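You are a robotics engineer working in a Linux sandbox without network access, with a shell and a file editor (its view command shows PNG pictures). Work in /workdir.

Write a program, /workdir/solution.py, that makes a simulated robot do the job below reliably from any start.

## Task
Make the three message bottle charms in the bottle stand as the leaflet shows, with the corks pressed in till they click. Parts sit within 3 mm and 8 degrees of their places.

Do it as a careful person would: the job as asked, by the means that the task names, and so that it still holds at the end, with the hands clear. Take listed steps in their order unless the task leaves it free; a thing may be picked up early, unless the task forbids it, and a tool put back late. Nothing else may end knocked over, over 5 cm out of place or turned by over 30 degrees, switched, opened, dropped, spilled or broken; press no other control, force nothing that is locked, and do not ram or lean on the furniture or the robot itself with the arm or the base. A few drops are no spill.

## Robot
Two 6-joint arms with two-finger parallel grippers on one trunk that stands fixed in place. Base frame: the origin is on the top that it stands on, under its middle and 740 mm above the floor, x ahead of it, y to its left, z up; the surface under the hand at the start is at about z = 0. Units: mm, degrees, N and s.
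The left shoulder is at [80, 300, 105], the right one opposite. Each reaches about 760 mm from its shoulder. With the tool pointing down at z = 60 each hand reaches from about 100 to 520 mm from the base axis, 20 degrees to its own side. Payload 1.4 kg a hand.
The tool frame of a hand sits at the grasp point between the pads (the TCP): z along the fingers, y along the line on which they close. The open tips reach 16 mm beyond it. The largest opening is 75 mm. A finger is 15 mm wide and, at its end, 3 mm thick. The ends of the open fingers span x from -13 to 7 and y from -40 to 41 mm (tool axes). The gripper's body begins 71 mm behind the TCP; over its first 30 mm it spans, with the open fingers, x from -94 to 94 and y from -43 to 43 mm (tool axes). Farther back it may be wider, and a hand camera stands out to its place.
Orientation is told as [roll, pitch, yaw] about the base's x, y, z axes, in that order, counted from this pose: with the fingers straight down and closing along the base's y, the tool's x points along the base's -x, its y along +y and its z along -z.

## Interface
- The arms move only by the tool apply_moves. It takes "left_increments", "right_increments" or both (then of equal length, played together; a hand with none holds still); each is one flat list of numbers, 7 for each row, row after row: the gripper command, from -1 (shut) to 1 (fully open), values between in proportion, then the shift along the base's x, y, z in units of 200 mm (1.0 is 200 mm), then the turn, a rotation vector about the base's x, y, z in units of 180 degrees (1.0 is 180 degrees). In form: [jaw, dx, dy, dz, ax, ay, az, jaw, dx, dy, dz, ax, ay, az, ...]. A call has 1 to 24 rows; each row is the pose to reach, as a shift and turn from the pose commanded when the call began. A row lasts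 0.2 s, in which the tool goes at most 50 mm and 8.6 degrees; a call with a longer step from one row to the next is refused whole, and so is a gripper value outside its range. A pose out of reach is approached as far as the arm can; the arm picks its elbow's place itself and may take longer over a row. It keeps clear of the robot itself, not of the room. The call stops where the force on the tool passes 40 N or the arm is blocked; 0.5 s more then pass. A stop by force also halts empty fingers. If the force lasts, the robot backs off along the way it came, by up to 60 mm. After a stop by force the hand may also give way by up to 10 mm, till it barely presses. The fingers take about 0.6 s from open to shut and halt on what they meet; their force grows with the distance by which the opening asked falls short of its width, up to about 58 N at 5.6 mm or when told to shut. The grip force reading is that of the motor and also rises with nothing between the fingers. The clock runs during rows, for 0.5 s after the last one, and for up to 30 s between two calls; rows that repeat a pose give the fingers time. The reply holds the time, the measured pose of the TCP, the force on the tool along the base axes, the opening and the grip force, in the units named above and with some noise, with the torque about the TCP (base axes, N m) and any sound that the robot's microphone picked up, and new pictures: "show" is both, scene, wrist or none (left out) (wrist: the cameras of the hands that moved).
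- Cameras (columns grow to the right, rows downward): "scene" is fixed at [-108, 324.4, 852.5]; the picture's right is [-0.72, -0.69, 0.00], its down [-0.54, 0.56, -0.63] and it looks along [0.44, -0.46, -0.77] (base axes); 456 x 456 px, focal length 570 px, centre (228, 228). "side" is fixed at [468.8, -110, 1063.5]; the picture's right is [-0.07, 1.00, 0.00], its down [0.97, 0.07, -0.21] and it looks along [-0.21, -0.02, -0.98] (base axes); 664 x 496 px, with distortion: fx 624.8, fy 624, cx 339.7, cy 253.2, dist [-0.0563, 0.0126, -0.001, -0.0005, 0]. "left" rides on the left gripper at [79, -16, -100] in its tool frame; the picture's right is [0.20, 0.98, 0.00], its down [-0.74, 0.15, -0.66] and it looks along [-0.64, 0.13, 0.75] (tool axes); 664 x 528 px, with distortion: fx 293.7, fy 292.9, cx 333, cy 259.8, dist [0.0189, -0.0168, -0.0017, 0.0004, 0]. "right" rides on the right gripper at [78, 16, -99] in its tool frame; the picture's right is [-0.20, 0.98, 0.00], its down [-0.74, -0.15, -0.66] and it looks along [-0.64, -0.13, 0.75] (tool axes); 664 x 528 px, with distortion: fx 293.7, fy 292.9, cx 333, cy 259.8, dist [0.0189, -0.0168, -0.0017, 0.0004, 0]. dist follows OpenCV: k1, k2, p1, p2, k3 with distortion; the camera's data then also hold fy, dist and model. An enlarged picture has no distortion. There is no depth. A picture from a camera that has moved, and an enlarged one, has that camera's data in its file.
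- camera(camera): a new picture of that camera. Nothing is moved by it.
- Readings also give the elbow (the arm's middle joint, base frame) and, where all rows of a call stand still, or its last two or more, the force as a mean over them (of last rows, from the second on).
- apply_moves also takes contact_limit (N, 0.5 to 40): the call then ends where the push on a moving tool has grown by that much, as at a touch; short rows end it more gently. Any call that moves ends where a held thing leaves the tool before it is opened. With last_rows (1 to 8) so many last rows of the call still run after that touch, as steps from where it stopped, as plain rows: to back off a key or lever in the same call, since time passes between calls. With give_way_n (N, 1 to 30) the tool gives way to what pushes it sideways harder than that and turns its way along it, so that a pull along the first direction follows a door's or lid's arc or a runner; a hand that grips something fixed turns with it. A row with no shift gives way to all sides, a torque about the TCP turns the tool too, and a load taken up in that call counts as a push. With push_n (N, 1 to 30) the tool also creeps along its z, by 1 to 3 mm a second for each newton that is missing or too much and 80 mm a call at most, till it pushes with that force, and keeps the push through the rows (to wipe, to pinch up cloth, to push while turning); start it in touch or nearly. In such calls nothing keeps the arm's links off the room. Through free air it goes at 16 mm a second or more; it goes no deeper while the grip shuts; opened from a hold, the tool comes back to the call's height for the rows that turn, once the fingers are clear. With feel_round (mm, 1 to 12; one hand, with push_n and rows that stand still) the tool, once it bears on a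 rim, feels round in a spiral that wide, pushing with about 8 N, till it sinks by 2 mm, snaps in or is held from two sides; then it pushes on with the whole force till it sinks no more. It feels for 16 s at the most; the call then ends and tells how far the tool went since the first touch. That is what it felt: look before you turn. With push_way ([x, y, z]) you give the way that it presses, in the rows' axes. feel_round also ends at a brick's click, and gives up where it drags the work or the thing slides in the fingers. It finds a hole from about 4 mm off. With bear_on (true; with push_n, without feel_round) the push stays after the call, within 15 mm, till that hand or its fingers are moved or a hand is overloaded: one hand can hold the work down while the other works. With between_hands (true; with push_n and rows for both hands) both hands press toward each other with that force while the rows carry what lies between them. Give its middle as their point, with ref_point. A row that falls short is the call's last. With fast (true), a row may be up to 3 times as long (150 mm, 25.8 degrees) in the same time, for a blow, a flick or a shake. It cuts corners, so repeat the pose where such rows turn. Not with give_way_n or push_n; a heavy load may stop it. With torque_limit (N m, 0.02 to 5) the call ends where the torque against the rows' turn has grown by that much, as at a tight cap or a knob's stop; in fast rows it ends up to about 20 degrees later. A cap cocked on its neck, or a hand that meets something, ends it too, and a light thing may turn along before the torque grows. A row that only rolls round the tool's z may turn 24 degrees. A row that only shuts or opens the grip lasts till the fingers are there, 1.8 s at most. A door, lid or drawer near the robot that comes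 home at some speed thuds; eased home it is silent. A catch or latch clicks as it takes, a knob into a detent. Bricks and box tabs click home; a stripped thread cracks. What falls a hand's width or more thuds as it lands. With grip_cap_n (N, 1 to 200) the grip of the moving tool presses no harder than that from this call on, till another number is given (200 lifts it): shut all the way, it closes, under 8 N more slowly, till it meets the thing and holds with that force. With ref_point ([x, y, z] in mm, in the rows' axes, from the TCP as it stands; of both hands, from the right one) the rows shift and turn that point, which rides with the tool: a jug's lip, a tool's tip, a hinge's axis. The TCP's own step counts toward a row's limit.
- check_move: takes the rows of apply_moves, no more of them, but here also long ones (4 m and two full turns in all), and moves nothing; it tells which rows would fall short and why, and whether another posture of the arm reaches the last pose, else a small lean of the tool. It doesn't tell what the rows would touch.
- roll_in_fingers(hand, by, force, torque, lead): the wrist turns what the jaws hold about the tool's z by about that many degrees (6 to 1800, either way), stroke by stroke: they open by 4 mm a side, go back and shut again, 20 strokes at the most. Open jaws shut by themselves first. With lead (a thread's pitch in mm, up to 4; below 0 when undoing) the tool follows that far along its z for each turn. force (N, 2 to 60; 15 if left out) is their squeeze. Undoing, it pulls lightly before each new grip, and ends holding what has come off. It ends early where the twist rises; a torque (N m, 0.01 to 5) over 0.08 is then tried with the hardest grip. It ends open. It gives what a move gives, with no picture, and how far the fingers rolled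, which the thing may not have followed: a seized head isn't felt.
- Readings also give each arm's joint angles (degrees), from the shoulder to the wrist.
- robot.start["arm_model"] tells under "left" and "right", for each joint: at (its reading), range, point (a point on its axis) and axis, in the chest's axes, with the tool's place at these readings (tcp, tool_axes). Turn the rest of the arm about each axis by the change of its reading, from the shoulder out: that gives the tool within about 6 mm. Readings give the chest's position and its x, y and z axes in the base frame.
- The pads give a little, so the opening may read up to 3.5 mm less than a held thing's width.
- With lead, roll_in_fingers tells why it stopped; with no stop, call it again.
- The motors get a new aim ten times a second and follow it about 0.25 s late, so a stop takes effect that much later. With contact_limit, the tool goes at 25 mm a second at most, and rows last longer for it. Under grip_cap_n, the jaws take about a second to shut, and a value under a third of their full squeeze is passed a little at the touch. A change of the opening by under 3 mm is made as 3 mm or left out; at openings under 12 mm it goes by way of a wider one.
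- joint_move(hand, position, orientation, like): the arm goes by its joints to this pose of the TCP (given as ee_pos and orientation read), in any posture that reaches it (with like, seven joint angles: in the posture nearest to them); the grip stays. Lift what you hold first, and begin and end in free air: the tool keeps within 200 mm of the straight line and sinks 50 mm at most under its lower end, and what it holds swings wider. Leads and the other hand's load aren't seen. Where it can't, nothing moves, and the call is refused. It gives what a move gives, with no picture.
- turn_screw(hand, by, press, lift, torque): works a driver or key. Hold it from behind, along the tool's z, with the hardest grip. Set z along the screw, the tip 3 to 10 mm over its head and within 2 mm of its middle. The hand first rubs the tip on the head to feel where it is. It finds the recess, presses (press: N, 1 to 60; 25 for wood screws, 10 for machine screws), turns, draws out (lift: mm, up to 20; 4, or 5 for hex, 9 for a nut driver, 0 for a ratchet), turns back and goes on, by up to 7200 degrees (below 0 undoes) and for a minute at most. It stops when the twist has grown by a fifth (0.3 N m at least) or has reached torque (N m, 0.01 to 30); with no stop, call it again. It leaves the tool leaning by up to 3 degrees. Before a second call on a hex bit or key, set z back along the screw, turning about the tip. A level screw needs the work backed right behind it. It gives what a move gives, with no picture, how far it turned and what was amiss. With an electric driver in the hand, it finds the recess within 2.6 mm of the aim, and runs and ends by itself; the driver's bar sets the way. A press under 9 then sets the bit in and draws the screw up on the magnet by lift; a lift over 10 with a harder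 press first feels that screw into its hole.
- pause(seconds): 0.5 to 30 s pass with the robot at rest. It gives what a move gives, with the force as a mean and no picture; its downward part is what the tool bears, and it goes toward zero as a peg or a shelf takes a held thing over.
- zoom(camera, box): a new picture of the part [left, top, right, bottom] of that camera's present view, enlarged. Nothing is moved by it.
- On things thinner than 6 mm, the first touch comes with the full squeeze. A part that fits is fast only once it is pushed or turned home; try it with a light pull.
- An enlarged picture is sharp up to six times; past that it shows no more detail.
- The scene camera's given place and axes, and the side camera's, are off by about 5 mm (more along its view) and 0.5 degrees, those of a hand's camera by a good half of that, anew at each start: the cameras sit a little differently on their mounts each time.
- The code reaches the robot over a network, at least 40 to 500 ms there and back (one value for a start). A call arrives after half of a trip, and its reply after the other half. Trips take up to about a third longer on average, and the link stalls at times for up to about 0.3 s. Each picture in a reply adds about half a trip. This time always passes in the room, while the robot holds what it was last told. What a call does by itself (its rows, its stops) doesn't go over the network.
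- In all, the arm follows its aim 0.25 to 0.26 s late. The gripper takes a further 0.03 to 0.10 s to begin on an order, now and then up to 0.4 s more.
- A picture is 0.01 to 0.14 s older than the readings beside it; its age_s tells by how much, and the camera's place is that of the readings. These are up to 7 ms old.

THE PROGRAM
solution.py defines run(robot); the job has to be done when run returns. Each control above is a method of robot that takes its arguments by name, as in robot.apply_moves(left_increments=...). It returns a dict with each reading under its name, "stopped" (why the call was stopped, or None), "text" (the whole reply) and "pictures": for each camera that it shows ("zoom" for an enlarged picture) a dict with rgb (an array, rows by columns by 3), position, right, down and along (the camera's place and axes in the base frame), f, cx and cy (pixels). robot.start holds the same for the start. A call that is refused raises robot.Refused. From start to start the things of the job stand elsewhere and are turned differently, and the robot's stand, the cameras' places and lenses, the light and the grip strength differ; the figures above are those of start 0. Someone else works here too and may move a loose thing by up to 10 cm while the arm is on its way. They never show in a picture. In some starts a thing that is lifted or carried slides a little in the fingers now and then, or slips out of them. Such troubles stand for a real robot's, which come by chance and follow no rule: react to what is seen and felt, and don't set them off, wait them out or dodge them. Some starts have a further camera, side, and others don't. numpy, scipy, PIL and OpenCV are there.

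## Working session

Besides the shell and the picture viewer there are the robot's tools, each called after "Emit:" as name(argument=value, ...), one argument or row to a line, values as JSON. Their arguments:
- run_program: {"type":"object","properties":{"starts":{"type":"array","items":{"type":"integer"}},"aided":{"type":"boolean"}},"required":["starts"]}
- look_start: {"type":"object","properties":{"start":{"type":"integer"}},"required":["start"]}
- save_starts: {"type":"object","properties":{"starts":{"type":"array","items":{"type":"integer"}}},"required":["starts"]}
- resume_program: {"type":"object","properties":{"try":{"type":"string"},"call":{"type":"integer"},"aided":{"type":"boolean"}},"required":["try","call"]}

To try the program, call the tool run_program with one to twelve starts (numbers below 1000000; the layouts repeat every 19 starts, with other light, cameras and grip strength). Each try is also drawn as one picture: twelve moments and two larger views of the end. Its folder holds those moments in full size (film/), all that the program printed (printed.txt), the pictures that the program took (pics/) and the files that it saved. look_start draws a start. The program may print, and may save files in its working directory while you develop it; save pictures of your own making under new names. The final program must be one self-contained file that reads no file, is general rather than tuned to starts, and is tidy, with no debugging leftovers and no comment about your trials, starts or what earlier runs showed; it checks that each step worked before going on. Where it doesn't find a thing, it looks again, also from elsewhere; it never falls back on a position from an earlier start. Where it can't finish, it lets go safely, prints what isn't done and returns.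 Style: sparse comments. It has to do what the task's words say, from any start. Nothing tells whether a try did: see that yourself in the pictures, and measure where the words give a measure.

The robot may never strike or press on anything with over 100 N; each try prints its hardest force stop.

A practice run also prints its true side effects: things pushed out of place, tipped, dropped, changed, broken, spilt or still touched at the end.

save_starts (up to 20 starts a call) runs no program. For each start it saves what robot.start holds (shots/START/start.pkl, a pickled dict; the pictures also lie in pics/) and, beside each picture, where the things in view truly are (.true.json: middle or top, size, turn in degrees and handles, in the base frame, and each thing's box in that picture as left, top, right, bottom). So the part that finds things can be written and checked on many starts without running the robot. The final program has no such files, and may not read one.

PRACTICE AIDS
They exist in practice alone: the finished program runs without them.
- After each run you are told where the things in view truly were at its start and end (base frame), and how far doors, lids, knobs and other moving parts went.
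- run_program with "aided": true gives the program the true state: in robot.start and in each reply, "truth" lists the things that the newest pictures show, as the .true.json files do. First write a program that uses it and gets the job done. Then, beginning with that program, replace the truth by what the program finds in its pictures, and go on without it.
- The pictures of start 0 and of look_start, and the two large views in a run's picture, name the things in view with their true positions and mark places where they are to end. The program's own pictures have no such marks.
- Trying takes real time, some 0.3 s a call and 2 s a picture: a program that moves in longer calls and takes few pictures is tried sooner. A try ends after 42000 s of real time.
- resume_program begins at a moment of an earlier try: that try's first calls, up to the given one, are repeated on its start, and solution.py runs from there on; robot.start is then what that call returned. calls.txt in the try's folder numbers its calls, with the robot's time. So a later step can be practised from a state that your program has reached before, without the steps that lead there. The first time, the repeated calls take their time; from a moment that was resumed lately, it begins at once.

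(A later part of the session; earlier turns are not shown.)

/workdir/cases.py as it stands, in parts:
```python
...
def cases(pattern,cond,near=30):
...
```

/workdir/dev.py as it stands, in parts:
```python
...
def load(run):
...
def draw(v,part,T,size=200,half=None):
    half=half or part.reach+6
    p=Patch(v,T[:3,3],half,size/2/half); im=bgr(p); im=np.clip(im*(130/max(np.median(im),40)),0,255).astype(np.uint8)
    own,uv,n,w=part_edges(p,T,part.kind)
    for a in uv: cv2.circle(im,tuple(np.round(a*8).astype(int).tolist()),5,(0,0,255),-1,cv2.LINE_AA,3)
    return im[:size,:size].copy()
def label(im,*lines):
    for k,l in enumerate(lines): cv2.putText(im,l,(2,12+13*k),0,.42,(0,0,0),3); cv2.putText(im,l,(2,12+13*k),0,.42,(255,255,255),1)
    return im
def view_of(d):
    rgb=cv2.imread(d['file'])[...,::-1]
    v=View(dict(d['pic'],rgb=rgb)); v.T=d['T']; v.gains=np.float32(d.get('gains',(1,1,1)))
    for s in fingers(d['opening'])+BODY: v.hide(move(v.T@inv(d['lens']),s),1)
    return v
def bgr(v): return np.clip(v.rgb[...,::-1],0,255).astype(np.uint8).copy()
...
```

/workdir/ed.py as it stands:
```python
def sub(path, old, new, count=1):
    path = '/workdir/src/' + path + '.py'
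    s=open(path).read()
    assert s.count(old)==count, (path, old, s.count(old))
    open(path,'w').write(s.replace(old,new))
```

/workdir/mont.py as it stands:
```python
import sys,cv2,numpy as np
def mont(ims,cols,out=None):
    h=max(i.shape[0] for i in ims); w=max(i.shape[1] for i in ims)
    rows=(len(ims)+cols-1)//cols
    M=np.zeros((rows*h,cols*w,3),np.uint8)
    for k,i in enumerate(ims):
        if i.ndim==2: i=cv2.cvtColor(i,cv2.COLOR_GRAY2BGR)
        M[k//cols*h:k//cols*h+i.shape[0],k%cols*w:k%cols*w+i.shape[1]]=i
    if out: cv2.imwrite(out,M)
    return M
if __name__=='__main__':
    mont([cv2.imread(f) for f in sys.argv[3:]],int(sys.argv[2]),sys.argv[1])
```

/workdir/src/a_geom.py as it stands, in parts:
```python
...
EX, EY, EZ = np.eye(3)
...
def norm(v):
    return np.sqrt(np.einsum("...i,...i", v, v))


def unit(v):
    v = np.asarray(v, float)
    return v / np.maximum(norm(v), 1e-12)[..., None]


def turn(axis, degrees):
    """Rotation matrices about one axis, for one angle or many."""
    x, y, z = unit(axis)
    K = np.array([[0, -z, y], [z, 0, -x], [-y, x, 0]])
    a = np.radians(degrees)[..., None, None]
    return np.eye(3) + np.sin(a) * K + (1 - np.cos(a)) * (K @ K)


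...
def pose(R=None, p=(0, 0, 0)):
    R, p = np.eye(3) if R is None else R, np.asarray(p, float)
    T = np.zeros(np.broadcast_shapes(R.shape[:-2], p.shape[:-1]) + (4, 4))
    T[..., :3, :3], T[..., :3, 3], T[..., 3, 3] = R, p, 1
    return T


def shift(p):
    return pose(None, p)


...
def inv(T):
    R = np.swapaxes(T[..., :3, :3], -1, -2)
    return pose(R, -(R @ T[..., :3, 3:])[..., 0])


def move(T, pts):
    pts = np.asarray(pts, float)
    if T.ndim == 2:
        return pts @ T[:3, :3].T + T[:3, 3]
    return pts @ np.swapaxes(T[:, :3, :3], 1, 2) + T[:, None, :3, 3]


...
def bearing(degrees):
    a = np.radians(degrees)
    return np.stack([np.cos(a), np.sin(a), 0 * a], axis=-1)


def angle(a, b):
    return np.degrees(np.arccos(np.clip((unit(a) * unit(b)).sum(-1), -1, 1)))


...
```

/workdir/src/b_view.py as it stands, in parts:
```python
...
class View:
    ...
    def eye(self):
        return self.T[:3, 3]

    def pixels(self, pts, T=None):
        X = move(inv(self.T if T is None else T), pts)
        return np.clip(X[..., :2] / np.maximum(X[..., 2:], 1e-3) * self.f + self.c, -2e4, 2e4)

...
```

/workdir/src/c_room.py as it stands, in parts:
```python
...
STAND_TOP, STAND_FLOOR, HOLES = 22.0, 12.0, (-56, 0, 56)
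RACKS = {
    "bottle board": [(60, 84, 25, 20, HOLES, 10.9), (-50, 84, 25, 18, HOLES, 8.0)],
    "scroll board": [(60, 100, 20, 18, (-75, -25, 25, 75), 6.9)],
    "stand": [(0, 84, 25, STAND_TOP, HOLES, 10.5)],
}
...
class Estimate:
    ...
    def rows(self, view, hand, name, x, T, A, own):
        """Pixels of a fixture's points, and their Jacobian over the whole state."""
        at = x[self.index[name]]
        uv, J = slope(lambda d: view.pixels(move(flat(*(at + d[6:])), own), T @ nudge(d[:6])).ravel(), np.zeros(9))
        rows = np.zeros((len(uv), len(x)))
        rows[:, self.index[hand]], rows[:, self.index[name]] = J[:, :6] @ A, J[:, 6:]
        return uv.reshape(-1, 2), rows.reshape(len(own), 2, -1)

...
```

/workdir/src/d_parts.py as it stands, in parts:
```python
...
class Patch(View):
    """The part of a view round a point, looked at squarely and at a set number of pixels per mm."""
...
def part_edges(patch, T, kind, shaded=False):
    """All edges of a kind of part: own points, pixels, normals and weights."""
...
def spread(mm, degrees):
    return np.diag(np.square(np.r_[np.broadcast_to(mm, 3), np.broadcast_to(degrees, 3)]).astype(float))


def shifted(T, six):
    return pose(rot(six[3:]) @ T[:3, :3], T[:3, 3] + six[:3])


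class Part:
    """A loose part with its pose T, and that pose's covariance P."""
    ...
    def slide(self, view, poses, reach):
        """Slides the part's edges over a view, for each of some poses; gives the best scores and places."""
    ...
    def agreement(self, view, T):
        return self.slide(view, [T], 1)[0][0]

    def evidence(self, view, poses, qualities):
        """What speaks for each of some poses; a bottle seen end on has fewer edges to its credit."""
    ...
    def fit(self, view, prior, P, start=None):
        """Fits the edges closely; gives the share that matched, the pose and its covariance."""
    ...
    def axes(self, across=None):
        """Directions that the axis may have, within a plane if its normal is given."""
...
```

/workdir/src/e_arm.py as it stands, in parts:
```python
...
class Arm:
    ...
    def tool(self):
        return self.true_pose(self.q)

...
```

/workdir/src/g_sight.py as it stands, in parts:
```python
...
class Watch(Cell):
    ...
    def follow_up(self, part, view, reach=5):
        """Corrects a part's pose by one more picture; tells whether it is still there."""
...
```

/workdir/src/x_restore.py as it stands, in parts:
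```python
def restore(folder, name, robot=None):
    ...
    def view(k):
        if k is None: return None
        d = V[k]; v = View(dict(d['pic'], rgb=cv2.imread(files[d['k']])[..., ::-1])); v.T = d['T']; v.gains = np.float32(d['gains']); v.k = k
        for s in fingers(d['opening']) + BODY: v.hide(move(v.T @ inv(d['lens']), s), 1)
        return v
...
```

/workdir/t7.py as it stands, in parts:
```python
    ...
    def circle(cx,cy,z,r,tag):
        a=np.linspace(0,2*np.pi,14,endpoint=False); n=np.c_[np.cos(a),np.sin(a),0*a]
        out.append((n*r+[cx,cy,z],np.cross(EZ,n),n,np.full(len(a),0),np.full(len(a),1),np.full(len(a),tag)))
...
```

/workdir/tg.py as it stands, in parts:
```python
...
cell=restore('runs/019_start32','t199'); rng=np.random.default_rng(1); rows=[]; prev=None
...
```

```bash
cd /workdir; cat > t42.py <<'E'
from dev import *
ims=[]
for run,fs,slot in (('020_start52',(33,34,36,37),1),('020_start46',(46,47,49,50),2)):
    V=load(run); F=pickle.load(open(f'runs/{run}/fits.pkl','rb'))
    for i in fs:
        f=F[i]; d=V[f['view']]; v=view_of(d); part=Part('bottle',None,f['T'])
        p=Patch(v,f['T'][:3,3],24,400/48); im=bgr(p); im=np.clip(im*(130/max(np.median(im),40)),0,255).astype(np.uint8)
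        own,uv,n,w=part_edges(p,f['T'],'bottle')
        for a in uv[::2]: cv2.circle(im,tuple(np.round(a*8).astype(int).tolist()),5,(0,0,255),-1,cv2.LINE_AA,3)
        r=RACKS['stand'][0][5]
        for a in p.pixels(move(d['places']['stand'],r*bearing(np.arange(0,360,10.))+(HOLES[slot],0,STAND_TOP))): cv2.circle(im,tuple(np.round(a*8).astype(int).tolist()),6,(255,0,0),-1,cv2.LINE_AA,3)
        ims.append(label(im[:400,:400].copy(),f'{run} f{i}'))
print(RACKS['stand'])
mont(ims,4,'v/a.png')
E
python3 t42.py; sed -n 1,330p src/d_parts.py
```

```text
[(0, 84, 25, 22.0, (-56, 0, 56), 10.5)]


# ---------------------------------------------------------------- parts

# Colours as (log red/green, log green/blue), with the felt taken as neutral.
CHROMA = {"pink": (0.46, -0.11), "yellow": (0.18, 0.95), "teal": (-0.8, 0.01), "blue": (-0.37, -0.5),
          "green": (-0.52, 0.58), "red": (1.08, 0.12), "purple": (0.4, -0.6)}
PEARLS, SCROLLS = ("pink", "yellow", "teal"), ("blue", "green", "red")
WOOD = np.array([0.175, 0.32])
# How glassy a tint is: glass makes wood and felt a little greener, and the pink fabric paler.
GLASS = ((-0.3, 0.07, 0.15, 0.26, 0.38), (6, -1.4, 1.5, 1.5, -1.2))

# Convex solids of revolution as (z, radius) pairs; z points to the end that belongs on top.
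TUBE, BORE, COLLAR = ((-29, 8.3), (-27.5, 9.75), (24, 9.75)), ((-26, 7.5), (24, 7.5)), ((24, 10), (29, 10))
HEAD, SHANK = ((-6, 9.75), (5, 9.75), (6, 8.8)), ((-14, 6.2), (-12, 7.25), (-6, 7.25))
EYELET, EYELET_Z, EYELET_RADIUS = ((6, 1.5), (8, 3.6), (11, 3.6), (13.2, 1.5)), 9.5, 3.0
ROLL, BAND = ((-15, 5.5), (-14.5, 6), (14.5, 6), (15, 5.5)), ((-7, 6.15), (7, 6.15))
BALL = tuple((6.5 * math.sin(a), 6.5 * math.cos(a)) for a in np.linspace(-1.5, 1.5, 17))
SOLIDS = {"bottle": [TUBE, COLLAR], "cork": [HEAD, SHANK, EYELET], "scroll": [ROLL], "pearl": [BALL]}

# Edges to look for: (sort, solid or circle, solids that hide it, spacing, weights of own colour, of light, of any contrast).
EDGES = {
    "bottle": [("outline", BORE, [COLLAR], 3.0, (1.2, 0, 0.15)), ("outline", TUBE, [COLLAR], 4.0, (0.4, 0, 0.8)),
               ("outline", COLLAR, [BORE], 1.5, (0, 0, 1.0)), ("band", (24, 10, -1), [], 1.5, (-0.5, 0, 0.8)),
               ("face", (29, 10.05, 1), [], 1.5, (0, 2.0, 0.3)), ("face", (29, 8.5, 1), [], 1.5, (0, -2.0, 0.3))],
    "cork": [("outline", HEAD, [SHANK], 1.2, (1.2, 0, 0.25)), ("outline", SHANK, [HEAD], 1.2, (1.2, 0, 0.25))],
    "scroll": [("sides", BAND, [], 1.0, (1.5, 0, 0)), ("band", (-7, 6.15, -1), [], 1.0, (1.5, 0, 0)),
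               ("band", (7, 6.15, 1), [], 1.0, (1.5, 0, 0)), ("outline", ROLL, [BAND], 1.5, (0, 0, 0.8))],
    "pearl": [("outline", BALL, [], 1.0, (1.2, 0, 0.2))],
}
# By how many mm the edges seem to lie outside the true ones, and how much that varies.
BLOOM = {"bottle": (0.05, 0.03), "cork": (0.06, 0.03), "scroll": (0.0, 0.03), "pearl": (-0.1, 0.2)}


def ramp(x, zero, one):
    return np.clip((x - zero) / (one - zero), 0, 1)


def shades(rgb, gains, name):
    """Light, colour along the line from felt to wood, and colour across it, of which glare leaves only strong colours."""
    r, g, b = np.moveaxis(np.log(np.maximum(rgb * gains, 0) + 4), -1, 0)
    across = (r - g - (g - b) * WOOD[0] / WOOD[1]) * (1 if name in CHROMA else ramp(rgb.max(-1), 253, 243))
    return np.stack([b, g - b, across], axis=-1).astype(np.float32)


def likeness(shade, name):
    """How much each pixel has of a material's or a colour's look, from 0 to 1."""
    along, across = shade[..., 1], shade[..., 2]
    if name == "cork":
        return ramp(across + 0.12 * np.minimum(along, 0.45), 0.055, 0.11) * ramp(along, 0.1, 0.35) * ramp(across, 0.25, 0.17)
    if name == "bottle":
        return ramp(across, 0.02, -0.07) * ramp(across, -0.2, -0.13) + ramp(across, 0.45, 0.25) * ramp(across, 0.1, 0.17)
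    if name == "brass":
        return ramp(across, -0.02, -0.12) * ramp(along, 0.35, 0.55)
    seen = np.stack([across + along * WOOD[0] / WOOD[1], along], axis=-1)
    want = np.array(CHROMA[name])
    share = seen @ want / (want @ want)
    astray = norm(seen - share[..., None] * want) / norm(want)
    return (ramp(share, *((0.42, 0.75) if name == "yellow" else (0.2, 0.65))) * ramp(astray, 0.45, 0.25)
            * ramp(share, 2.0, 1.6) * (ramp(across, -0.08, -0.18) if name == "yellow" else 1))


class Patch(View):
    """The part of a view round a point, looked at squarely and at a set number of pixels per mm."""

    def __init__(self, view, point, half, scale):
        away = norm(point - view.eye)
        n = int(half * scale)
        R = Rotation.align_vectors([point - view.eye], [view.T[:3, 2]])[0].as_matrix() @ view.T[:3, :3]
        self.T, self.scale, self.f = pose(R, view.eye), scale, away * scale
        self.c, self.size = np.array([n, n], float), np.array([2 * n + 1] * 2)
        self.grain = away / view.f
        H = np.array([[view.f, 0, view.c[0]], [0, view.f, view.c[1]], [0, 0, 1]]) @ view.T[:3, :3].T @ R
        H = H @ np.array([[1, 0, -n], [0, 1, -n], [0, 0, self.f]])
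        shrink = 0.4 / (self.grain * scale)
        rgb = cv2.GaussianBlur(view.rgb, (0, 0), shrink) if shrink > 0.6 else view.rgb
        flags = dict(dsize=tuple(self.size.tolist()), flags=cv2.INTER_LINEAR | cv2.WARP_INVERSE_MAP)
        self.rgb = cv2.warpPerspective(rgb, H, borderMode=cv2.BORDER_REPLICATE, **flags)
        self.free = cv2.warpPerspective(view.free, H, **flags)
        self.gains = view.gains

    def shade(self, blur, name=None):
        return shades(cv2.GaussianBlur(self.rgb, (0, 0), blur * self.scale), self.gains, name)

    def layers(self, name, blur):
        shade = self.shade(blur, name)
        own = np.interp(shade[..., 2], *GLASS) if name == "bottle" else likeness(shade, name)
        return np.dstack([shade, own]).astype(np.float32)


@functools.lru_cache(None)
def rings(solid, step=7.5):
    return np.vstack([bearing(np.arange(0, 360, step)) * r + EZ * z for z, r in solid])


def silhouette(view, T, solid):
    """The corners of a solid's outline, in its own frame and in the picture."""
    own = rings(solid)
    uv = view.pixels(move(T, own))
    order = cv2.convexHull(uv.astype(np.float32), returnPoints=False)[:, 0]
    return own[order], uv[order]


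def region(patch, T, solids, grow=0.0):
    """Mask of some solids, grown by some mm."""
    mask = np.zeros(patch.size[::-1], np.uint8)
    for solid in solids:
        cv2.fillConvexPoly(mask, np.round(silhouette(patch, T, solid)[1] * 16).astype(np.int32), 1, cv2.LINE_8, 4)
    n = 2 * int(abs(grow) * patch.scale + 0.5) + 1
    return (cv2.dilate if grow > 0 else cv2.erode)(mask, cv2.getStructuringElement(cv2.MORPH_ELLIPSE, (n, n))) > 0


def edge_points(patch, T, sort, shape, spacing):
    """Points on one edge in the part's frame and in the picture, with their outward normals there."""
    if sort in ("outline", "sides"):
        own, uv = (np.vstack([a, a[:1]]) for a in silhouette(patch, T, shape))
        run = np.r_[0, np.cumsum(norm(np.diff(uv, axis=0)))]
        at = np.linspace(0, run[-1], int(run[-1] / patch.scale / spacing), endpoint=False) + 0.01
        k = np.searchsorted(run, at) - 1
        if sort == "sides":
            at, k = (a[own[k, 2] != own[k + 1, 2]] for a in (at, k))
        t = ((at - run[k]) / (run[k + 1] - run[k]))[:, None]
        n = unit(uv[k + 1] - uv[k])[:, ::-1] * (1, -1)
        return own[k] * (1 - t) + own[k + 1] * t, uv[k] * (1 - t) + uv[k + 1] * t, n
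    z, r, up = shape
    out = bearing(np.arange(0, 360, math.degrees(spacing / r)))
    sight = unit(move(inv(T), patch.eye) - out * r - EZ * z)
    out = out[(sight * out).sum(1) > 0.15 if sort == "band" else sight[:, 2] * up > 0.25]
    own, away = out * r + EZ * z, out if sort == "face" else EZ * up
    return (own, *image_normals(patch, move(T, own), np.cross(EZ, out) @ T[:3, :3].T, away @ T[:3, :3].T))


def part_edges(patch, T, kind, shaded=False):
    """All edges of a kind of part: own points, pixels, normals and weights."""
    rows = []
    for sort, shape, covers, spacing, weights in EDGES[kind]:
        own, uv, n = edge_points(patch, T, sort, shape, min(spacing, 2.0) if shaded else spacing)
        if shaded:
            weights = (0, 0, 1.0) if weights[1] else (0.4, 0, 1.0) if kind == "pearl" else weights
        keep = np.ones(len(uv), bool)
        for cover in covers:
            corners = silhouette(patch, T, cover)[1]
            sides = unit(np.roll(corners, -1, axis=0) - corners)[:, ::-1] * (1, -1)
            keep &= (uv @ sides.T - (corners * sides).sum(1)).max(1) > 0.3 * patch.scale
        rows.append(np.hstack([own, uv, n, np.broadcast_to(weights, own.shape)])[keep])
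    return np.split(np.vstack(rows), [3, 5, 7], axis=1)


def edge_strength(layers, uv, n, weights, width):
    """How well the picture steps as expected at uv, which may have a further axis of places to try."""
    step = sample(layers, uv - n[:, None] * width) - sample(layers, uv + n[:, None] * width)
    contrast = np.sqrt((step[..., 0] / 0.3) ** 2 + (step[..., 1] / 0.13) ** 2 + (step[..., 2] / 0.12) ** 2)
    own, light, any_ = weights.T[..., None]
    return own * np.tanh(step[..., 3] / 1.5) * 1.6 + light * step[..., 0] + any_ * 1.5 * np.tanh(contrast / 1.5)


def along_axis(axis, like=np.eye(3)):
    """The frame like a given one whose z is the axis."""
    return Rotation.align_vectors([axis], [like[:, 2]])[0].as_matrix() @ like


def spread(mm, degrees):
    return np.diag(np.square(np.r_[np.broadcast_to(mm, 3), np.broadcast_to(degrees, 3)]).astype(float))


def shifted(T, six):
    return pose(rot(six[3:]) @ T[:3, :3], T[:3, 3] + six[:3])


class Part:
    """A loose part with its pose T, and that pose's covariance P."""

    def __init__(self, kind, colour, T, P=None):
        self.kind, self.colour, self.T = kind, colour, T
        self.P = spread(2, 5) if P is None else P
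        self.score, self.home, self.view, self.shaded = 0.0, None, None, False
        self.sure, self.tries = False, 0

    def __str__(self):
        return f"{self.colour} {self.kind}" if self.colour else self.kind

    @property
    def place(self):
        return self.T[:3, 3]

    @property
    def axis(self):
        return self.T[:3, 2]

    @property
    def radius(self):
        return max(r for _, r in SOLIDS[self.kind][0])

    @property
    def reach(self):
        return max(math.hypot(*pair) for solid in SOLIDS[self.kind] for pair in solid)

    @property
    def look(self):
        return self.colour or self.kind

    def points(self):
        """Points on the surface, in the part's own frame."""
        return np.vstack([rings(solid[::len(solid) // 5 + 1], 30) for solid in SOLIDS[self.kind]] + [rings(((0, self.radius),), 30)])

    def width(self, grasp):
        """The size between the pads, with the part at a pose in the tool's frame."""
        return self.depth(EZ) + self.depth(-EZ) if abs(grasp[1, 2]) > 0.7 else 2 * self.radius

    def depth(self, axis):
        """How far the part reaches below its middle with its axis so."""
        return max(r * norm(axis[:2]) - z * axis[2] for solid in SOLIDS[self.kind] for z, r in solid)

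    def distance(self, pts):
        own = move(inv(self.T), pts)
        if self.kind == "pearl":
            return norm(own) - self.radius
        d = np.array([[norm(own[..., :2]) - max(r for _, r in solid), np.maximum(solid[0][0] - own[..., 2], own[..., 2] - solid[-1][0])]
                      for solid in SOLIDS[self.kind]])
        return (np.hypot(*np.maximum(d, 0).swapaxes(0, 1)) + np.minimum(d.max(1), 0)).min(0)

    def slide(self, view, poses, reach):
        """Slides the part's edges over a view, for each of some poses; gives the best scores and places."""
        middle = np.mean([T[:3, 3] for T in poses], axis=0)
        patch = Patch(view, middle, self.reach + reach + max(norm(T[:3, 3] - middle) for T in poses) + 8, 2.5)
        layers, scores, places = patch.layers(self.look, 0.6), [], []
        offsets = grid(*[np.arange(-int(reach), int(reach) + 0.5)] * 2)
        offsets = offsets[norm(offsets) <= reach + 0.5]
        for T in poses:
            _, uv, n, weights = part_edges(patch, T, self.kind, self.shaded)
            keep = slice(None, None, len(uv) // 80 + 1)
            tried = uv[keep, None] + offsets * patch.scale
            seen = patch.sees(tried)
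            score = (np.tanh(edge_strength(layers, tried, n[keep], weights[keep], patch.scale)) * seen).sum(0)
            score = score / (0.7 * seen.sum(0) + 0.3 * len(seen) + 1e-6)
            scores.append(score.max())
            places.append(T[:3, 3] + patch.T[:3, :2] @ offsets[score.argmax()] * norm(T[:3, 3] - view.eye) / norm(middle - view.eye))
        return np.array(scores), np.array(places)

    def agreement(self, view, T):
        return self.slide(view, [T], 1)[0][0]

    def evidence(self, view, poses, qualities):
        """What speaks for each of some poses; a bottle seen end on has fewer edges to its credit."""
        gains = np.asarray(qualities) - 0.25
        if self.kind != "bottle":
            return gains
        patch = Patch(view, poses[0][:3, 3], 4, 2.5)
        body = np.array([(part_edges(patch, T, self.kind)[0][:, 2] < 23).sum() for T in poses])
        return gains * (50 + body) / 120

    def fit(self, view, prior, P, start=None):
        """Fits the edges closely; gives the share that matched, the pose and its covariance."""
        start = prior if start is None else start
        patch = Patch(view, start[:3, 3], self.reach + 9, 7.0)
        x = np.r_[start[:3, 3] - prior[:3, 3], rotvec(start[:3, :3] @ prior[:3, :3].T), 0.0]
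        bloom, doubt = BLOOM[self.kind]
        information = np.linalg.inv(np.block([[P, np.zeros((6, 1))], [np.zeros((1, 6)), (doubt + 0.6 * patch.grain) ** 2]]))
        finest, share, H = max(0.28, 1.3 * patch.grain), 0.0, information
        for reach, width in ((1.8, max(0.6, finest)), (1.0, max(0.45, finest)), (0.6, finest)):
            layers = patch.layers(self.look, 0.55 * width)
            steps = np.linspace(-1, 1, 15) * (reach + width / 2)
            for _ in range(3):
                T = shifted(prior, x[:6])
                own, uv, n, weights = part_edges(patch, T, self.kind, self.shaded)
                line = uv[:, None] + n[:, None] * steps[:, None] * patch.scale
                seen = patch.sees(line).all(1)
                if seen.sum() < 12:
                    return 0.0, prior, P
                strength = sum(edge_strength(layers, line + d * n[:, None, ::-1] * (1, -1), n, weights, width * patch.scale)
                               for d in (-2.5, 0, 2.5)) / 3
                r, height = peak(strength * (1 - 0.3 * (steps / steps[-1]) ** 2), steps)
                r, trust = r - x[6] - bloom, ramp(height, 0.15, 0.6) * seen
                J = slope(lambda d: (patch.pixels(move(shifted(T, d), own)) * n).sum(1) / patch.scale, np.zeros(6))[1]
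                J = np.column_stack([J, np.ones(len(J))])
                w = trust / (1 + (r / (0.3 * reach)) ** 2) / (0.2 + patch.grain) ** 2
                H = J.T @ (J * w[:, None]) + information
                x = x + np.linalg.solve(H, J.T @ (w * r) - information @ x)
                if not norm(prior[:3, 3] + x[:3] - start[:3, 3]) < 30:
                    return 0.0, prior, P
                share = (trust * (np.abs(r) < 0.2 + 0.6 * patch.grain)).sum() / (0.8 * seen.sum() + 0.2 * len(seen))
        return share, shifted(prior, x[:6]), np.linalg.inv(H)[:6, :6]

    def colouring(self, view, T):
        """How much of the part's face has its colour, and how mottled it is."""
        patch = Patch(view, T[:3, 3], self.reach + 4, 3.0)
        near_end = ((7, 6), (15, 6)) if (view.eye - T[:3, 3]) @ T[:3, 2] > 0 else ((-15, 6), (-7, 6))
        shown, hiding = {"bottle": ([BORE], [COLLAR]), "cork": ([HEAD, SHANK], []),
                         "scroll": ([BAND], [near_end]), "pearl": ([BALL], [])}[self.kind]
        inside = region(patch, T, shown, -1.5 if self.kind == "cork" else -0.8) & ~region(patch, T, hiding, 0.5) & (patch.free > 0)
        if inside.sum() < 40:
            return 0.0, 0.0
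        mottle = np.abs(patch.shade(0.4)[..., 0] - patch.shade(1.2)[..., 0])
        return likeness(patch.shade(0.5, self.look), self.look)[inside].mean(), np.median(mottle[inside])

    def marks(self, view, T):
        """From -1 to 1: whether a cork's eyelet or a bottle's collar shows where it should, and a pearl has no hole."""
        patch = Patch(view, T[:3, 3], self.reach + 5, 4.0)
        eye = move(inv(T), view.eye)
        if self.kind == "bottle":
            side, shade = 10 * bearing(heading(eye) + np.arange(-60, 61, 8.0)), patch.shade(0.3)
            uv = [patch.pixels(move(T, np.vstack([side + EZ * (z + d) for d in (-1.3, 0, 1.3)]))) for z in (26.5, 20)]
            if min(patch.sees(a).mean() for a in uv) < 0.3:
                return 0.0
            if unit(eye)[2] > 0.8:
                return 1.0
            collar, glass = (np.median(sample(shade, a)[patch.sees(a)], axis=0) for a in uv)
            return ramp(collar[0] - glass[0], -0.1, 0.25) + ramp(abs(collar[1] - 0.13), 0.15, 0.06) - 1
        if self.kind == "pearl":
            light = cv2.GaussianBlur(patch.rgb.max(-1), (0, 0), 2)[region(patch, T, [BALL], -1.8) & (patch.free > 0)]
            return ramp(np.percentile(light, 5) / np.percentile(light, 70), 0.35, 0.65) - 1 if len(light) else 0.0
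        if self.kind == "scroll":
            return 0.0
        brass = patch.layers("brass", 0.2)[..., 3] * patch.free
        due = region(patch, T, [EYELET], 0.7) & (patch.free > 0)
        if eye[2] < 0:
            due &= ~region(patch, T, [HEAD], -0.7)
        found, astray, area = (a.sum() / patch.scale ** 2 for a in (brass[due], brass[~due], due))
        return (min(found, 6) - min(astray, 6) - np.clip(0.25 * (area - 22) - found, 0, 6)) / 6

    def axes(self, across=None):
        """Directions that the axis may have, within a plane if its normal is given."""
        if self.kind == "pearl":
            return EZ[None]
        level, step = (4, 7) if self.kind == "bottle" else (10, 25)
        rows = [EZ[None], -EZ[None], bearing(np.arange(0, 360, level))]
        for rise in np.radians(np.arange(step, 80, step)):
            ring = bearing(np.linspace(0, 360, int(360 / step * math.cos(rise)), endpoint=False)) * math.cos(rise)
            rows += [ring + EZ * math.sin(rise), ring - EZ * math.sin(rise)]
        axes = np.vstack(rows)
```

View /workdir/v/a.png

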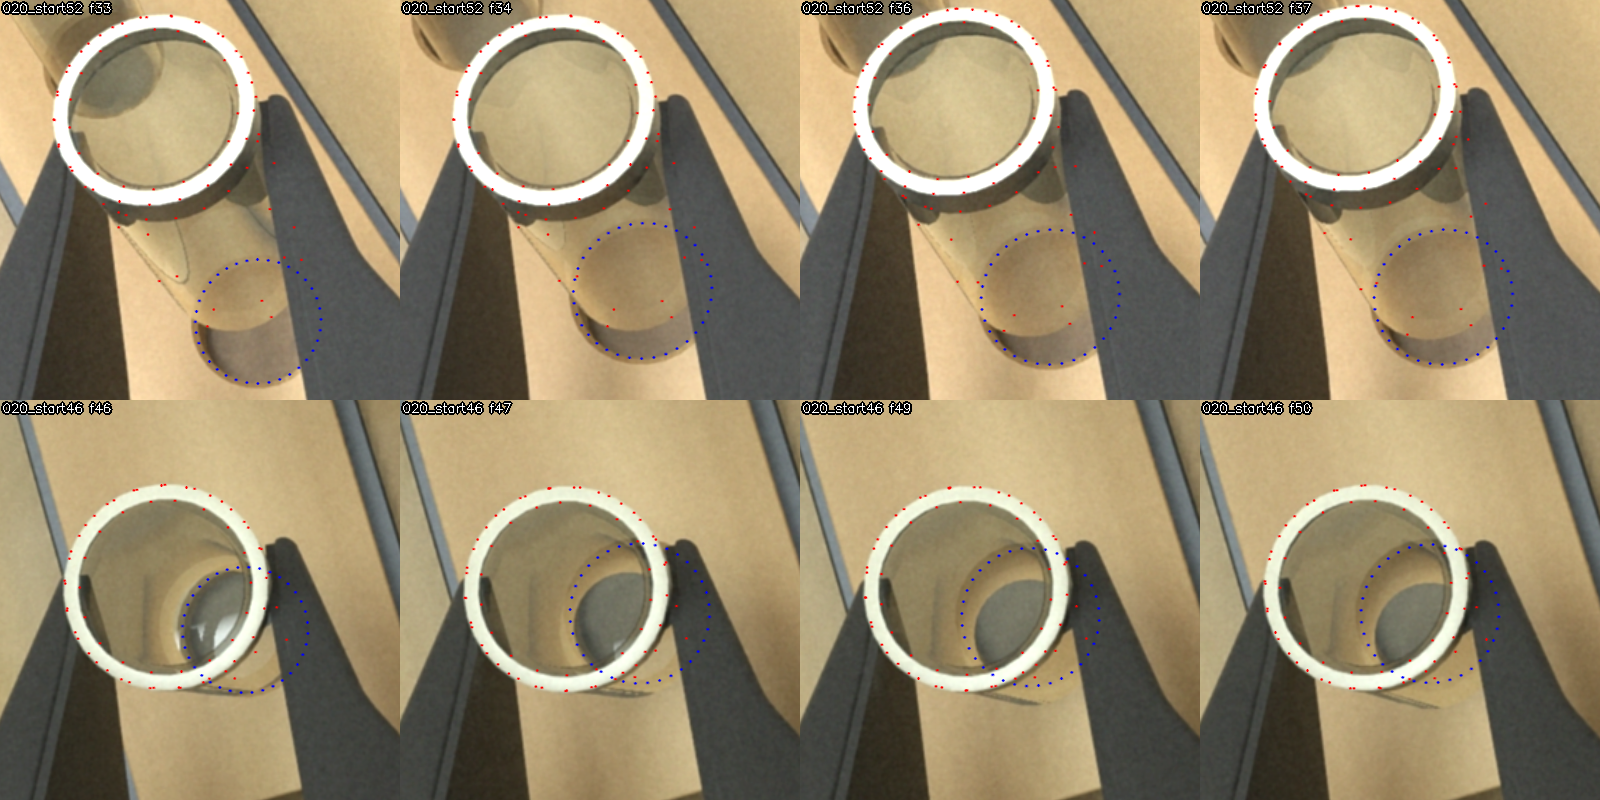

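```bash
cd /workdir; sed -n 330,410p src/d_parts.py; cat tg.py tl.py
```

```text
        axes = np.vstack(rows)
        keep = axes[:, 2] >= (0 if self.kind == "scroll" else -1)
        if across is not None:
            keep[2:] &= np.abs(axes[2:] @ unit(across)) < 0.14
        return axes[keep]

    def unlikely(self, T):
        """A toll on poses in which the part would have to lean on something."""
        rise = abs(T[2, 2])
        return (0.08 < rise < 0.99) * (0.04 + 0.12 * rise * (self.kind == "bottle"))

    def refit(self, view, T, P, start):
        """Like fit, but with a quality from 0 to 1 that also counts the part's marks."""
        share, T, P = self.fit(view, T, P, start)
        return (share + self.agreement(view, T)) / 2 + 0.1 * self.marks(view, T), T, P

    def locate(self, view, poses, reach, prior, earlier=None):
        """The best of some poses in a view, with the depth from an earlier one; gives (quality, pose, covariance)."""
        scores, places = self.slide(view, poses, reach)
        tried, best = [], (-9.0, 0.0, poses[0], prior)
        for k in np.argsort([self.unlikely(T) for T in poses] - self.evidence(view, poses, scores)):
            if len(tried) < 5 and all(angle(poses[k][:3, 2], other) > 22 for other in tried) and scores[k] > 0.5 * scores.max():
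                tried.append(poses[k][:3, 2])
                start = pose(poses[k][:3, :3], places[k])
                quality, T, P = self.refit(view, start, prior, start)
                total = max(self.evidence(view, [T], [quality])[0], 0.05)
                if earlier is not None:
                    loose = P + spread(1.0, 0.5)
                    second, there, tight = self.refit(earlier, T, loose, pose(T[:3, :3], self.slide(earlier, [T], 7)[1][0]))
                    total += max(self.evidence(earlier, [there], [second])[0], 0.05)
                    gain = P @ np.linalg.inv(loose)
                    both = shifted(T, gain @ np.r_[there[:3, 3] - T[:3, 3], rotvec(there[:3, :3] @ T[:3, :3].T)])
                    if second > 0.35 and self.agreement(view, both) > self.agreement(view, T) - 0.1:
                        T, P = both, P + gain @ (tight - loose) @ gain.T
                if total - self.unlikely(T) > best[0]:
                    best = (total - self.unlikely(T), quality, T, P)
        return best[1:]

    def plausible(self, view, T, quality):
        colour, mottle = self.colouring(view, T)
        if self.kind == "bottle":
            return quality > 0.6 or (quality > 0.38 and colour > 0.45)
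        if self.kind == "cork":
            return quality > 0.45 and colour > 0.45 and mottle > 0.022
        return quality > (0.55 if self.kind == "pearl" else 0.45) and colour > 0.45 and self.marks(view, T) > -0.55

    def shows_inside(self, view):
        """Whether a pearl's colour or a scroll's spiral shows in the middle of a bottle seen from above."""
        patch = Patch(view, self.place, 3.2, 8.0)
        pearls = [colour for colour in PEARLS if likeness(patch.shade(0.3, colour), colour).mean() > 0.4]
        if self.kind == "pearl":
            return self.colour in pearls
        return not pearls and np.median(np.abs(patch.shade(0.12)[..., 0] - patch.shade(0.6)[..., 0])) > 0.02

    def eyelet(self, view):
        """A cork's pose with x in the plane of its eyelet, and how clearly that shows."""
        patch = Patch(view, move(self.T, EZ * EYELET_Z), 7, 10.0)
        brass = patch.layers("brass", 0.12)[..., 3]
        around, yaws, scores = np.radians(np.arange(0, 360, 10))[:, None], np.arange(0, 180, 1.5), []
        for yaw in yaws:
            loop = move(self.T, EZ * EYELET_Z + EYELET_RADIUS * (np.cos(around) * bearing(yaw) + np.sin(around) * EZ))
            drawn = np.zeros(patch.size, np.float32)
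            cv2.polylines(drawn, [np.round(patch.pixels(loop) * 16).astype(np.int32)], True, 1.0, 13, cv2.LINE_8, 4)
            scores.append(2 * cv2.matchTemplate(brass, drawn[15:-15, 15:-15], cv2.TM_CCORR).max() / (drawn.sum() + brass.sum()))
        scores = np.array(scores)
        weight = np.maximum(scores - (0.85 * scores.max() + 0.15 * scores.min()), 0)
        return self.T @ pose(turn(EZ, heading(weight @ bearing(2 * yaws)) / 2)), scores.max()


# ---------------------------------------------------------------- spotting parts

def summits(image, least, apart):
    """Row and column of the local maxima, highest first."""
    top = np.argwhere((image >= cv2.dilate(image, np.ones((apart, apart)))) & (image > least))
    kept = []
    for at in top[np.argsort(-image[tuple(top.T)])][:200]:
        if all(norm(at - other) > apart * 0.7 for other in kept):
            kept.append(at)
    return kept[:12]


# tg.py kind [slip]: replays the in-hand measurements against the truth
from cases import *
kind=sys.argv[1]; slip=float(sys.argv[2]) if len(sys.argv)>2 else 0
cell=restore('runs/019_start32','t199'); rng=np.random.default_rng(1); rows=[]; prev=None
for run,i,f,d,V,t in cases('01[7-9]* 02*',lambda f:f['kind']==kind and f['tag']=='gauge'):
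    if d['grasp'] is None: continue
    v=view_of(d); tool=v.T@inv(d['lens']); prior=d['grasp']; T0=tool@prior
    if norm(T0[:3,3]-t['at'])>3.5 or (kind!='pearl' and abs(angle(T0[:3,2],EZ)-t['tilt'])>3.5 and abs(angle(-T0[:3,2],EZ)-t['tilt'])>3.5): continue
    class A: pass
    arm=A(); arm.lens=d['lens']; arm.held=Part(kind,f['colour'],T0); pad=shift((0,0,10))
    arm.grasp=shift((rng.uniform(-1,1)*slip/8,0,rng.uniform(-1,1)*slip/8))@pad@pose(turn(EY,rng.uniform(-1,1)*slip*(kind!='pearl')))@inv(pad)@prior
    arm.taken=arm.grasp
    try: q=cell.gauge(arm,v)
    except Trouble: print(run,i,'lost'); continue
    T=arm.held.T; e=T[:3,3]-t['at']; tilt=angle(T[:3,2],EZ)-t['tilt'] if kind!='pearl' else 0
    endon=angle(T0[:3,2],v.eye-T0[:3,3]); rows.append((norm(e),abs(tilt),angle(T[:3,2],T0[:3,2]),endon,q))
    if norm(e)>3 or rows[-1][2]>4.5: print(run,i,'err',e.round(1),'tilt %.0f turned %.0f endon %.0f q%.2f'%(tilt,rows[-1][2],endon,q))
r=np.array(rows); print(len(r),'median',np.median(r,0),'90%',np.percentile(r,90,axis=0))
# tl.py kind: replays the first fit of loose parts (wide hypotheses) against the truth
from cases import *
kind=sys.argv[1]; cell=restore('runs/019_start32','t199'); rng=np.random.default_rng(1); rows=[]; k=0
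for run,i,f,d,V,t in cases('01[3-9]* 02*',lambda f:f['kind']==kind and f['tag'] in('seen','NOT'),35):
    k+=1
    if t['tilt']<20 and k%5: continue
    v=view_of(d); part=Part(kind,f['colour'],np.eye(4))
    axis=t['G'][:3,:3]@bearing(t['yaw']-90)*np.sin(np.radians(t['tilt']))+EZ*np.cos(np.radians(t['tilt']))
    if not v.sees(v.pixels(t['at'][None]))[0]: continue
    at=t['at']+axis*rng.uniform(-8,8)*(kind=='bottle' and t['tilt']>20)+rng.normal(0,1.5,3)
    across=np.cross(axis,at-v.eye) if kind=='bottle' and t['tilt']>20 else None
    poses=[pose(along_axis(a),at) for a in part.axes(across)] if kind!='bottle' or t['tilt']>20 else [pose(np.eye(3),at)]+[pose(along_axis(a),at) for a in part.axes(np.cross(EZ,at-v.eye))]
    q,T,P=part.locate(v,poses,18 if kind=='bottle' else 8,spread(5,8))
    e=T[:3,3]-t['at']; ray=unit(t['at']-v.eye); side=norm(np.cross(e,ray)); a=min(angle(T[:3,2],turn(EZ,w)@axis) for w in (0,90,180,270)); ok=part.plausible(v,T,q)
    rows.append((side,a,q,ok))
    if side>3.5 or a>12 or not ok: print(run,i,'side %.1f angle %.0f q%.2f'%(side,a,q),'ok' if ok else 'NOT','tilt %.0f/%d'%(angle(T[:3,2],EZ),t['tilt']))
r=np.array(rows); print(len(r),'median',np.median(r,0),'90%',np.percentile(r,90,axis=0))
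```

```bash
cd /workdir; cat cases.py; cat > t43.py <<'E'
from dev import *
run='020_start51'; V=load(run); F=pickle.load(open(f'runs/{run}/fits.pkl','rb'))
f=F[27]; d=V[f['view']]; view=view_of(d); tool=view.T@inv(d['lens']); taken=d['grasp']; print(taken[:3,2:].T)
part=Part('bottle',None,tool@taken)
pad, axes, part.shaded = shift((0, 0, 10)), np.kron(np.eye(2), tool[:3, :3]), True
turns = [0, *np.arange(-90, -1, 6.0), *np.arange(6, 91, 6.0)]
poses = [tool @ pad @ pose(turn(EY, a)) @ inv(pad) @ taken for a in turns]
scores, places = part.slide(view, poses, 9)
likely = dict.fromkeys([0, *np.argsort(0.002 * np.abs(turns) - part.evidence(view, poses, scores))[:3]])
ims=[]
for slid, k in [(False, 0)] + [(True, k) for k in likely]:
    start = pose(poses[k][:3, :3], places[k]) if slid else poses[0]
    mm = max(0.7, norm(start[:3, 3] - poses[k][:3, 3])); pitch = 3.0
    share, T, _ = part.fit(view, poses[k], axes @ spread((mm, 0.6, mm), (0.6, pitch, 0.6)) @ axes.T, start)
    quality = (share + part.agreement(view, T)) / 2
    print(slid,turns[k],'mm %.1f share %.2f agree %.2f ev %.3f'%(mm,share,part.agreement(view,T),part.evidence(view,[T],[quality])[0]),(inv(tool)@T)[:3,2:].T.ravel())
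    ims.append(draw(view,part,T,400,36))
ims.append(draw(view,part,poses[0],400,36))
mont(ims,4,'v/a.png')
E
python3 t43.py
```

```text
# logged fits with the truth beside them
from dev import *
def G_of(d):
    A=[];B=[]
    for t in d['things']:
        for n in RACKS:
            if n.split()[0] in t['name'] and n.split()[-1] in t['name'] and (n=='stand')==('stand' in t['name']) and n in d['places']:
                A.append(t['centre'][:2]); B.append(d['places'][n][:2,3])
    if not A: return np.eye(4)
    A,B=np.array(A),np.array(B); a,b=A-A.mean(0),B-B.mean(0)
    th=np.degrees(np.arctan2((a[:,0]*b[:,1]-a[:,1]*b[:,0]).sum(),(a*b).sum()))
    return flat(*B.mean(0),th)@flat(*-A.mean(0),0)
def cases(pattern,cond,near=30):
    for run in sorted(sum([glob.glob('runs/'+p) for p in pattern.split()],[])):
        run=os.path.basename(run)
        if not os.path.exists(f'runs/{run}/fits.pkl'): continue
        V=load(run); F=pickle.load(open(f'runs/{run}/fits.pkl','rb'))
        for i,f in enumerate(F):
            if f['view']>=len(V) or not cond(f): continue
            d=V[f['view']]; word={'cork':'stopper'}.get(f['kind'],f['kind'])
            ts=[t for t in d.get('truth') or [] if t['name'].endswith(word) and t['name'].startswith(f['colour'] or '')]
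            if not ts: continue
            G=G_of(d); t=min(ts,key=lambda t:norm(move(G,t['centre'])-f['T'][:3,3]))
            if norm(move(G,t['centre'])-f['T'][:3,3])<near: yield run,i,f,d,V,dict(t,at=move(G,t['centre']),G=G)
[[-0.34 -0.   -0.94]
 [ 6.32  0.   26.12]]
False 0 mm 0.7 share 0.39 agree 0.54 ev 0.183 [-0.35 -0.   -0.94  6.64  0.24 25.78]
True 0 mm 0.7 share 0.39 agree 0.54 ev 0.183 [-0.35 -0.   -0.94  6.64  0.24 25.78]
True 6.0 mm 2.9 share 0.57 agree 0.53 ev 0.273 [-0.49 -0.   -0.87  4.3   0.5  26.85]
True 12.0 mm 2.8 share 0.57 agree 0.55 ev 0.280 [-0.49 -0.   -0.87  4.17  0.47 27.04]
```

View /workdir/v/a.png

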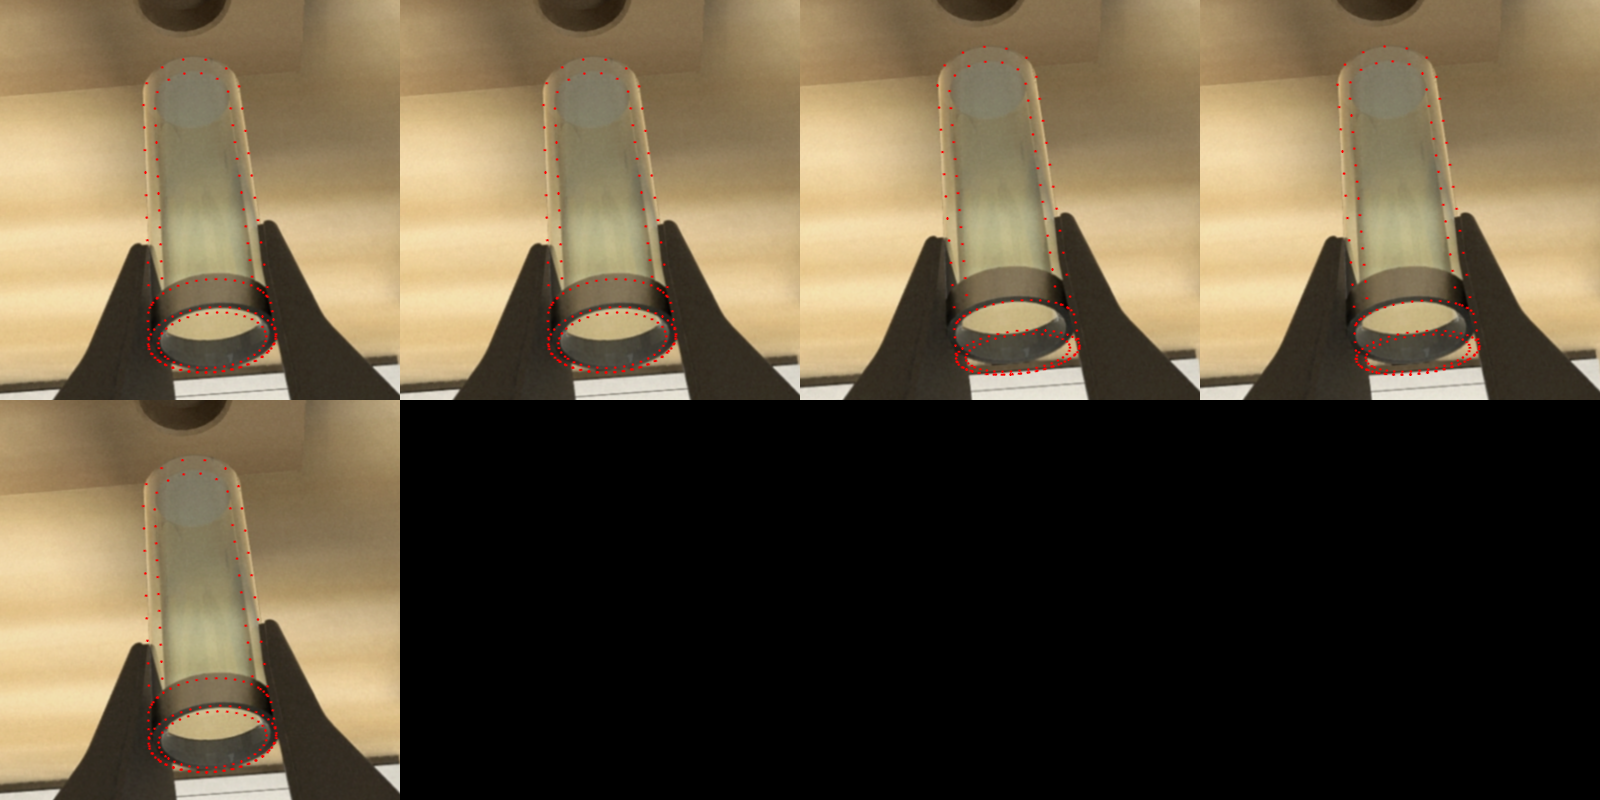

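```bash
cd /workdir; cat > tf.py <<'E'
# tf.py kind: replays follow-ups from the logged pose plus noise
from cases import *
kind=sys.argv[1]; cell=restore('runs/019_start32','t199'); rng=np.random.default_rng(1); rows=[]
for run,i,f,d,V,t in cases('01[7-9]* 02*',lambda f:f['kind']==kind and f['tag'] in('follow','NOFOLLOW'),3.5):
    if abs(angle(f['T'][:3,2],EZ)-t['tilt'])>4 or (t['tilt']<20 and (i%4 or d['grasp'] is not None)): continue
    v=view_of(d); part=Part(kind,f['colour'],shifted(f['T'],np.r_[rng.normal(0,.7,3),rng.normal(0,.7,3)]),spread(0.7,1.0))
    ok=cell.follow_up(part,v); e=part.place-t['at']; side=norm(np.cross(e,unit(t['at']-v.eye)))
    rows.append((side,norm(e),abs(angle(part.axis,EZ)-t['tilt']),part.agreement(v,part.T),ok))
    if not ok or side>2.5: print(run,i,'side %.1f'%side,ok)
r=np.array(rows); print(len(r),'mean',r.mean(0),'90%',np.percentile(r,90,axis=0),'10%',np.percentile(r,10,axis=0))
E
(python3 tg.py bottle > v/g0.txt; python3 tf.py bottle > v/f0.txt) & python3 tl.py bottle > v/l0.txt; wait; cat v/g0.txt v/f0.txt v/l0.txt
```

```text
019_start32 99 err [ 2.8 -1.7  0. ] tilt -1 turned 0 endon 10 q0.82
020_start46 48 err [ 0.1  2.6 -1.6] tilt -2 turned 1 endon 7 q0.79
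020_start46 49 err [-0.6  2.9 -1.2] tilt -3 turned 1 endon 7 q0.79
020_start51 27 err [2.3 0.8 0.3] tilt 10 turned 10 endon 50 q0.56
020_start51 54 err [ 1.2 -1.3 -2.4] tilt -3 turned 4 endon 127 q0.49
159 median [ 0.71  0.38  0.31 41.89  0.6 ] 90% [ 1.72  0.98  0.93 83.56  0.75]
019_start24 34 side 0.8 False
019_start33 45 side 0.8 False
020_start51 56 side 1.4 False
020_start51 73 side 1.1 False
82 mean [0.73 1.17 0.7  0.57 0.95] 90% [1.29 1.8  1.45 0.74 1.  ] 10% [0.29 0.57 0.14 0.43 1.  ]
019_start32 92 side 1.8 angle 15 q0.65 ok tilt 105/90
019_start33 36 side 1.5 angle 16 q0.45 ok tilt 106/90
020_start51 31 side 3.8 angle 7 q0.96 ok tilt 5/10
020_start51 57 side 1.2 angle 16 q0.58 ok tilt 106/90
020_start51 74 side 5.4 angle 17 q0.54 NOT tilt 106/89
020_start51 75 side 3.9 angle 16 q0.57 ok tilt 75/89
87 median [0.53 1.34 0.76 1.  ] 90% [1.46 4.73 0.88 1.  ]
```

```bash
cd /workdir; cat > e1.py <<'E'
from ed import sub
sub('d_parts','''               ("face", (29, 10.05, 1), [], 1.5, (0, 2.0, 0.3)), ("face", (29, 8.5, 1), [], 1.5, (0, -2.0, 0.3))],''',
'''               ("face", (29, 10.05, 1), [], 1.5, (0, 2.0, 0.3)), ("face", (29, 8.5, 1), [], 1.5, (0, -2.0, 0.3)),
               ("inner", (24, 8.5, -1), [], 1.5, (0, 0, 1.0))],''')
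sub('d_parts','''    out = out[(sight * out).sum(1) > 0.15 if sort == "band" else sight[:, 2] * up > 0.25]
''','''    facing = (sight * out).sum(1)
    out = out[{"band": facing > 0.15, "face": sight[:, 2] * up > 0.25, "inner": (facing < -0.3) & (sight[:, 2] > 0.4)}[sort]]
''')
sub('d_parts','''        if shaded:
            weights = (0, 0, 1.0) if weights[1] else (0.4, 0, 1.0) if kind == "pearl" else weights
''','''        if shaded or (sort == "face" and T[2, 2] < LIT):
            weights = (0, 0, 1.0) if weights[1] else (0.4, 0, 1.0) if kind == "pearl" else weights
''')
sub('d_parts','''# By how many mm the edges''','''LIT = float(__import__("os").environ.get("LIT", -2))
# By how many mm the edges''')
E
python3 e1.py; (python3 tg.py bottle > v/g1.txt; python3 tf.py bottle > v/f1.txt; LIT=0.6 python3 tf.py bottle > v/f2.txt) & python3 tl.py bottle > v/l1.txt;  LIT=0.6 python3 tl.py bottle > v/l2.txt; wait; tail v/g1.txt v/f1.txt v/f2.txt v/l1.txt v/l2.txt
```

```text
==> v/g1.txt <==
019_start32 99 err [ 2.8 -1.7  0. ] tilt -1 turned 0 endon 10 q0.82
020_start46 48 err [ 0.1  2.6 -1.6] tilt -2 turned 1 endon 7 q0.79
020_start46 49 err [-0.6  2.9 -1.2] tilt -3 turned 1 endon 7 q0.79
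020_start51 54 err [ 1.2 -1.3 -2.4] tilt -3 turned 4 endon 127 q0.49
159 median [ 0.69  0.36  0.3  41.89  0.58] 90% [ 1.94  0.98  0.91 83.56  0.71]

==> v/f1.txt <==
019_start24 34 side 0.8 False
019_start33 30 side 0.5 False
019_start33 45 side 0.8 False
020_start51 45 side 1.2 False
020_start51 56 side 1.4 False
020_start51 73 side 1.1 False
020_start53 42 side 0.9 False
82 mean [0.74 1.22 0.71 0.57 0.91] 90% [1.29 1.82 1.45 0.74 1.  ] 10% [0.31 0.59 0.15 0.42 1.  ]

==> v/f2.txt <==
82 mean [0.72 1.25 0.65 0.62 1.  ] 90% [1.31 2.   1.36 0.75 1.  ] 10% [0.29 0.56 0.15 0.53 1.  ]

==> v/l1.txt <==
019_start33 36 side 1.5 angle 16 q0.45 ok tilt 106/90
020_start51 31 side 3.8 angle 7 q0.96 ok tilt 5/10
020_start51 57 side 1.2 angle 16 q0.58 ok tilt 106/90
020_start51 74 side 5.4 angle 17 q0.54 NOT tilt 106/89
020_start51 75 side 3.9 angle 16 q0.57 ok tilt 75/89
87 median [0.52 1.32 0.76 1.  ] 90% [1.45 4.01 0.85 1.  ]

==> v/l2.txt <==
020_start51 31 side 3.8 angle 7 q0.96 ok tilt 5/10
87 median [0.51 1.3  0.76 1.  ] 90% [1.37 3.76 0.86 1.  ]
```

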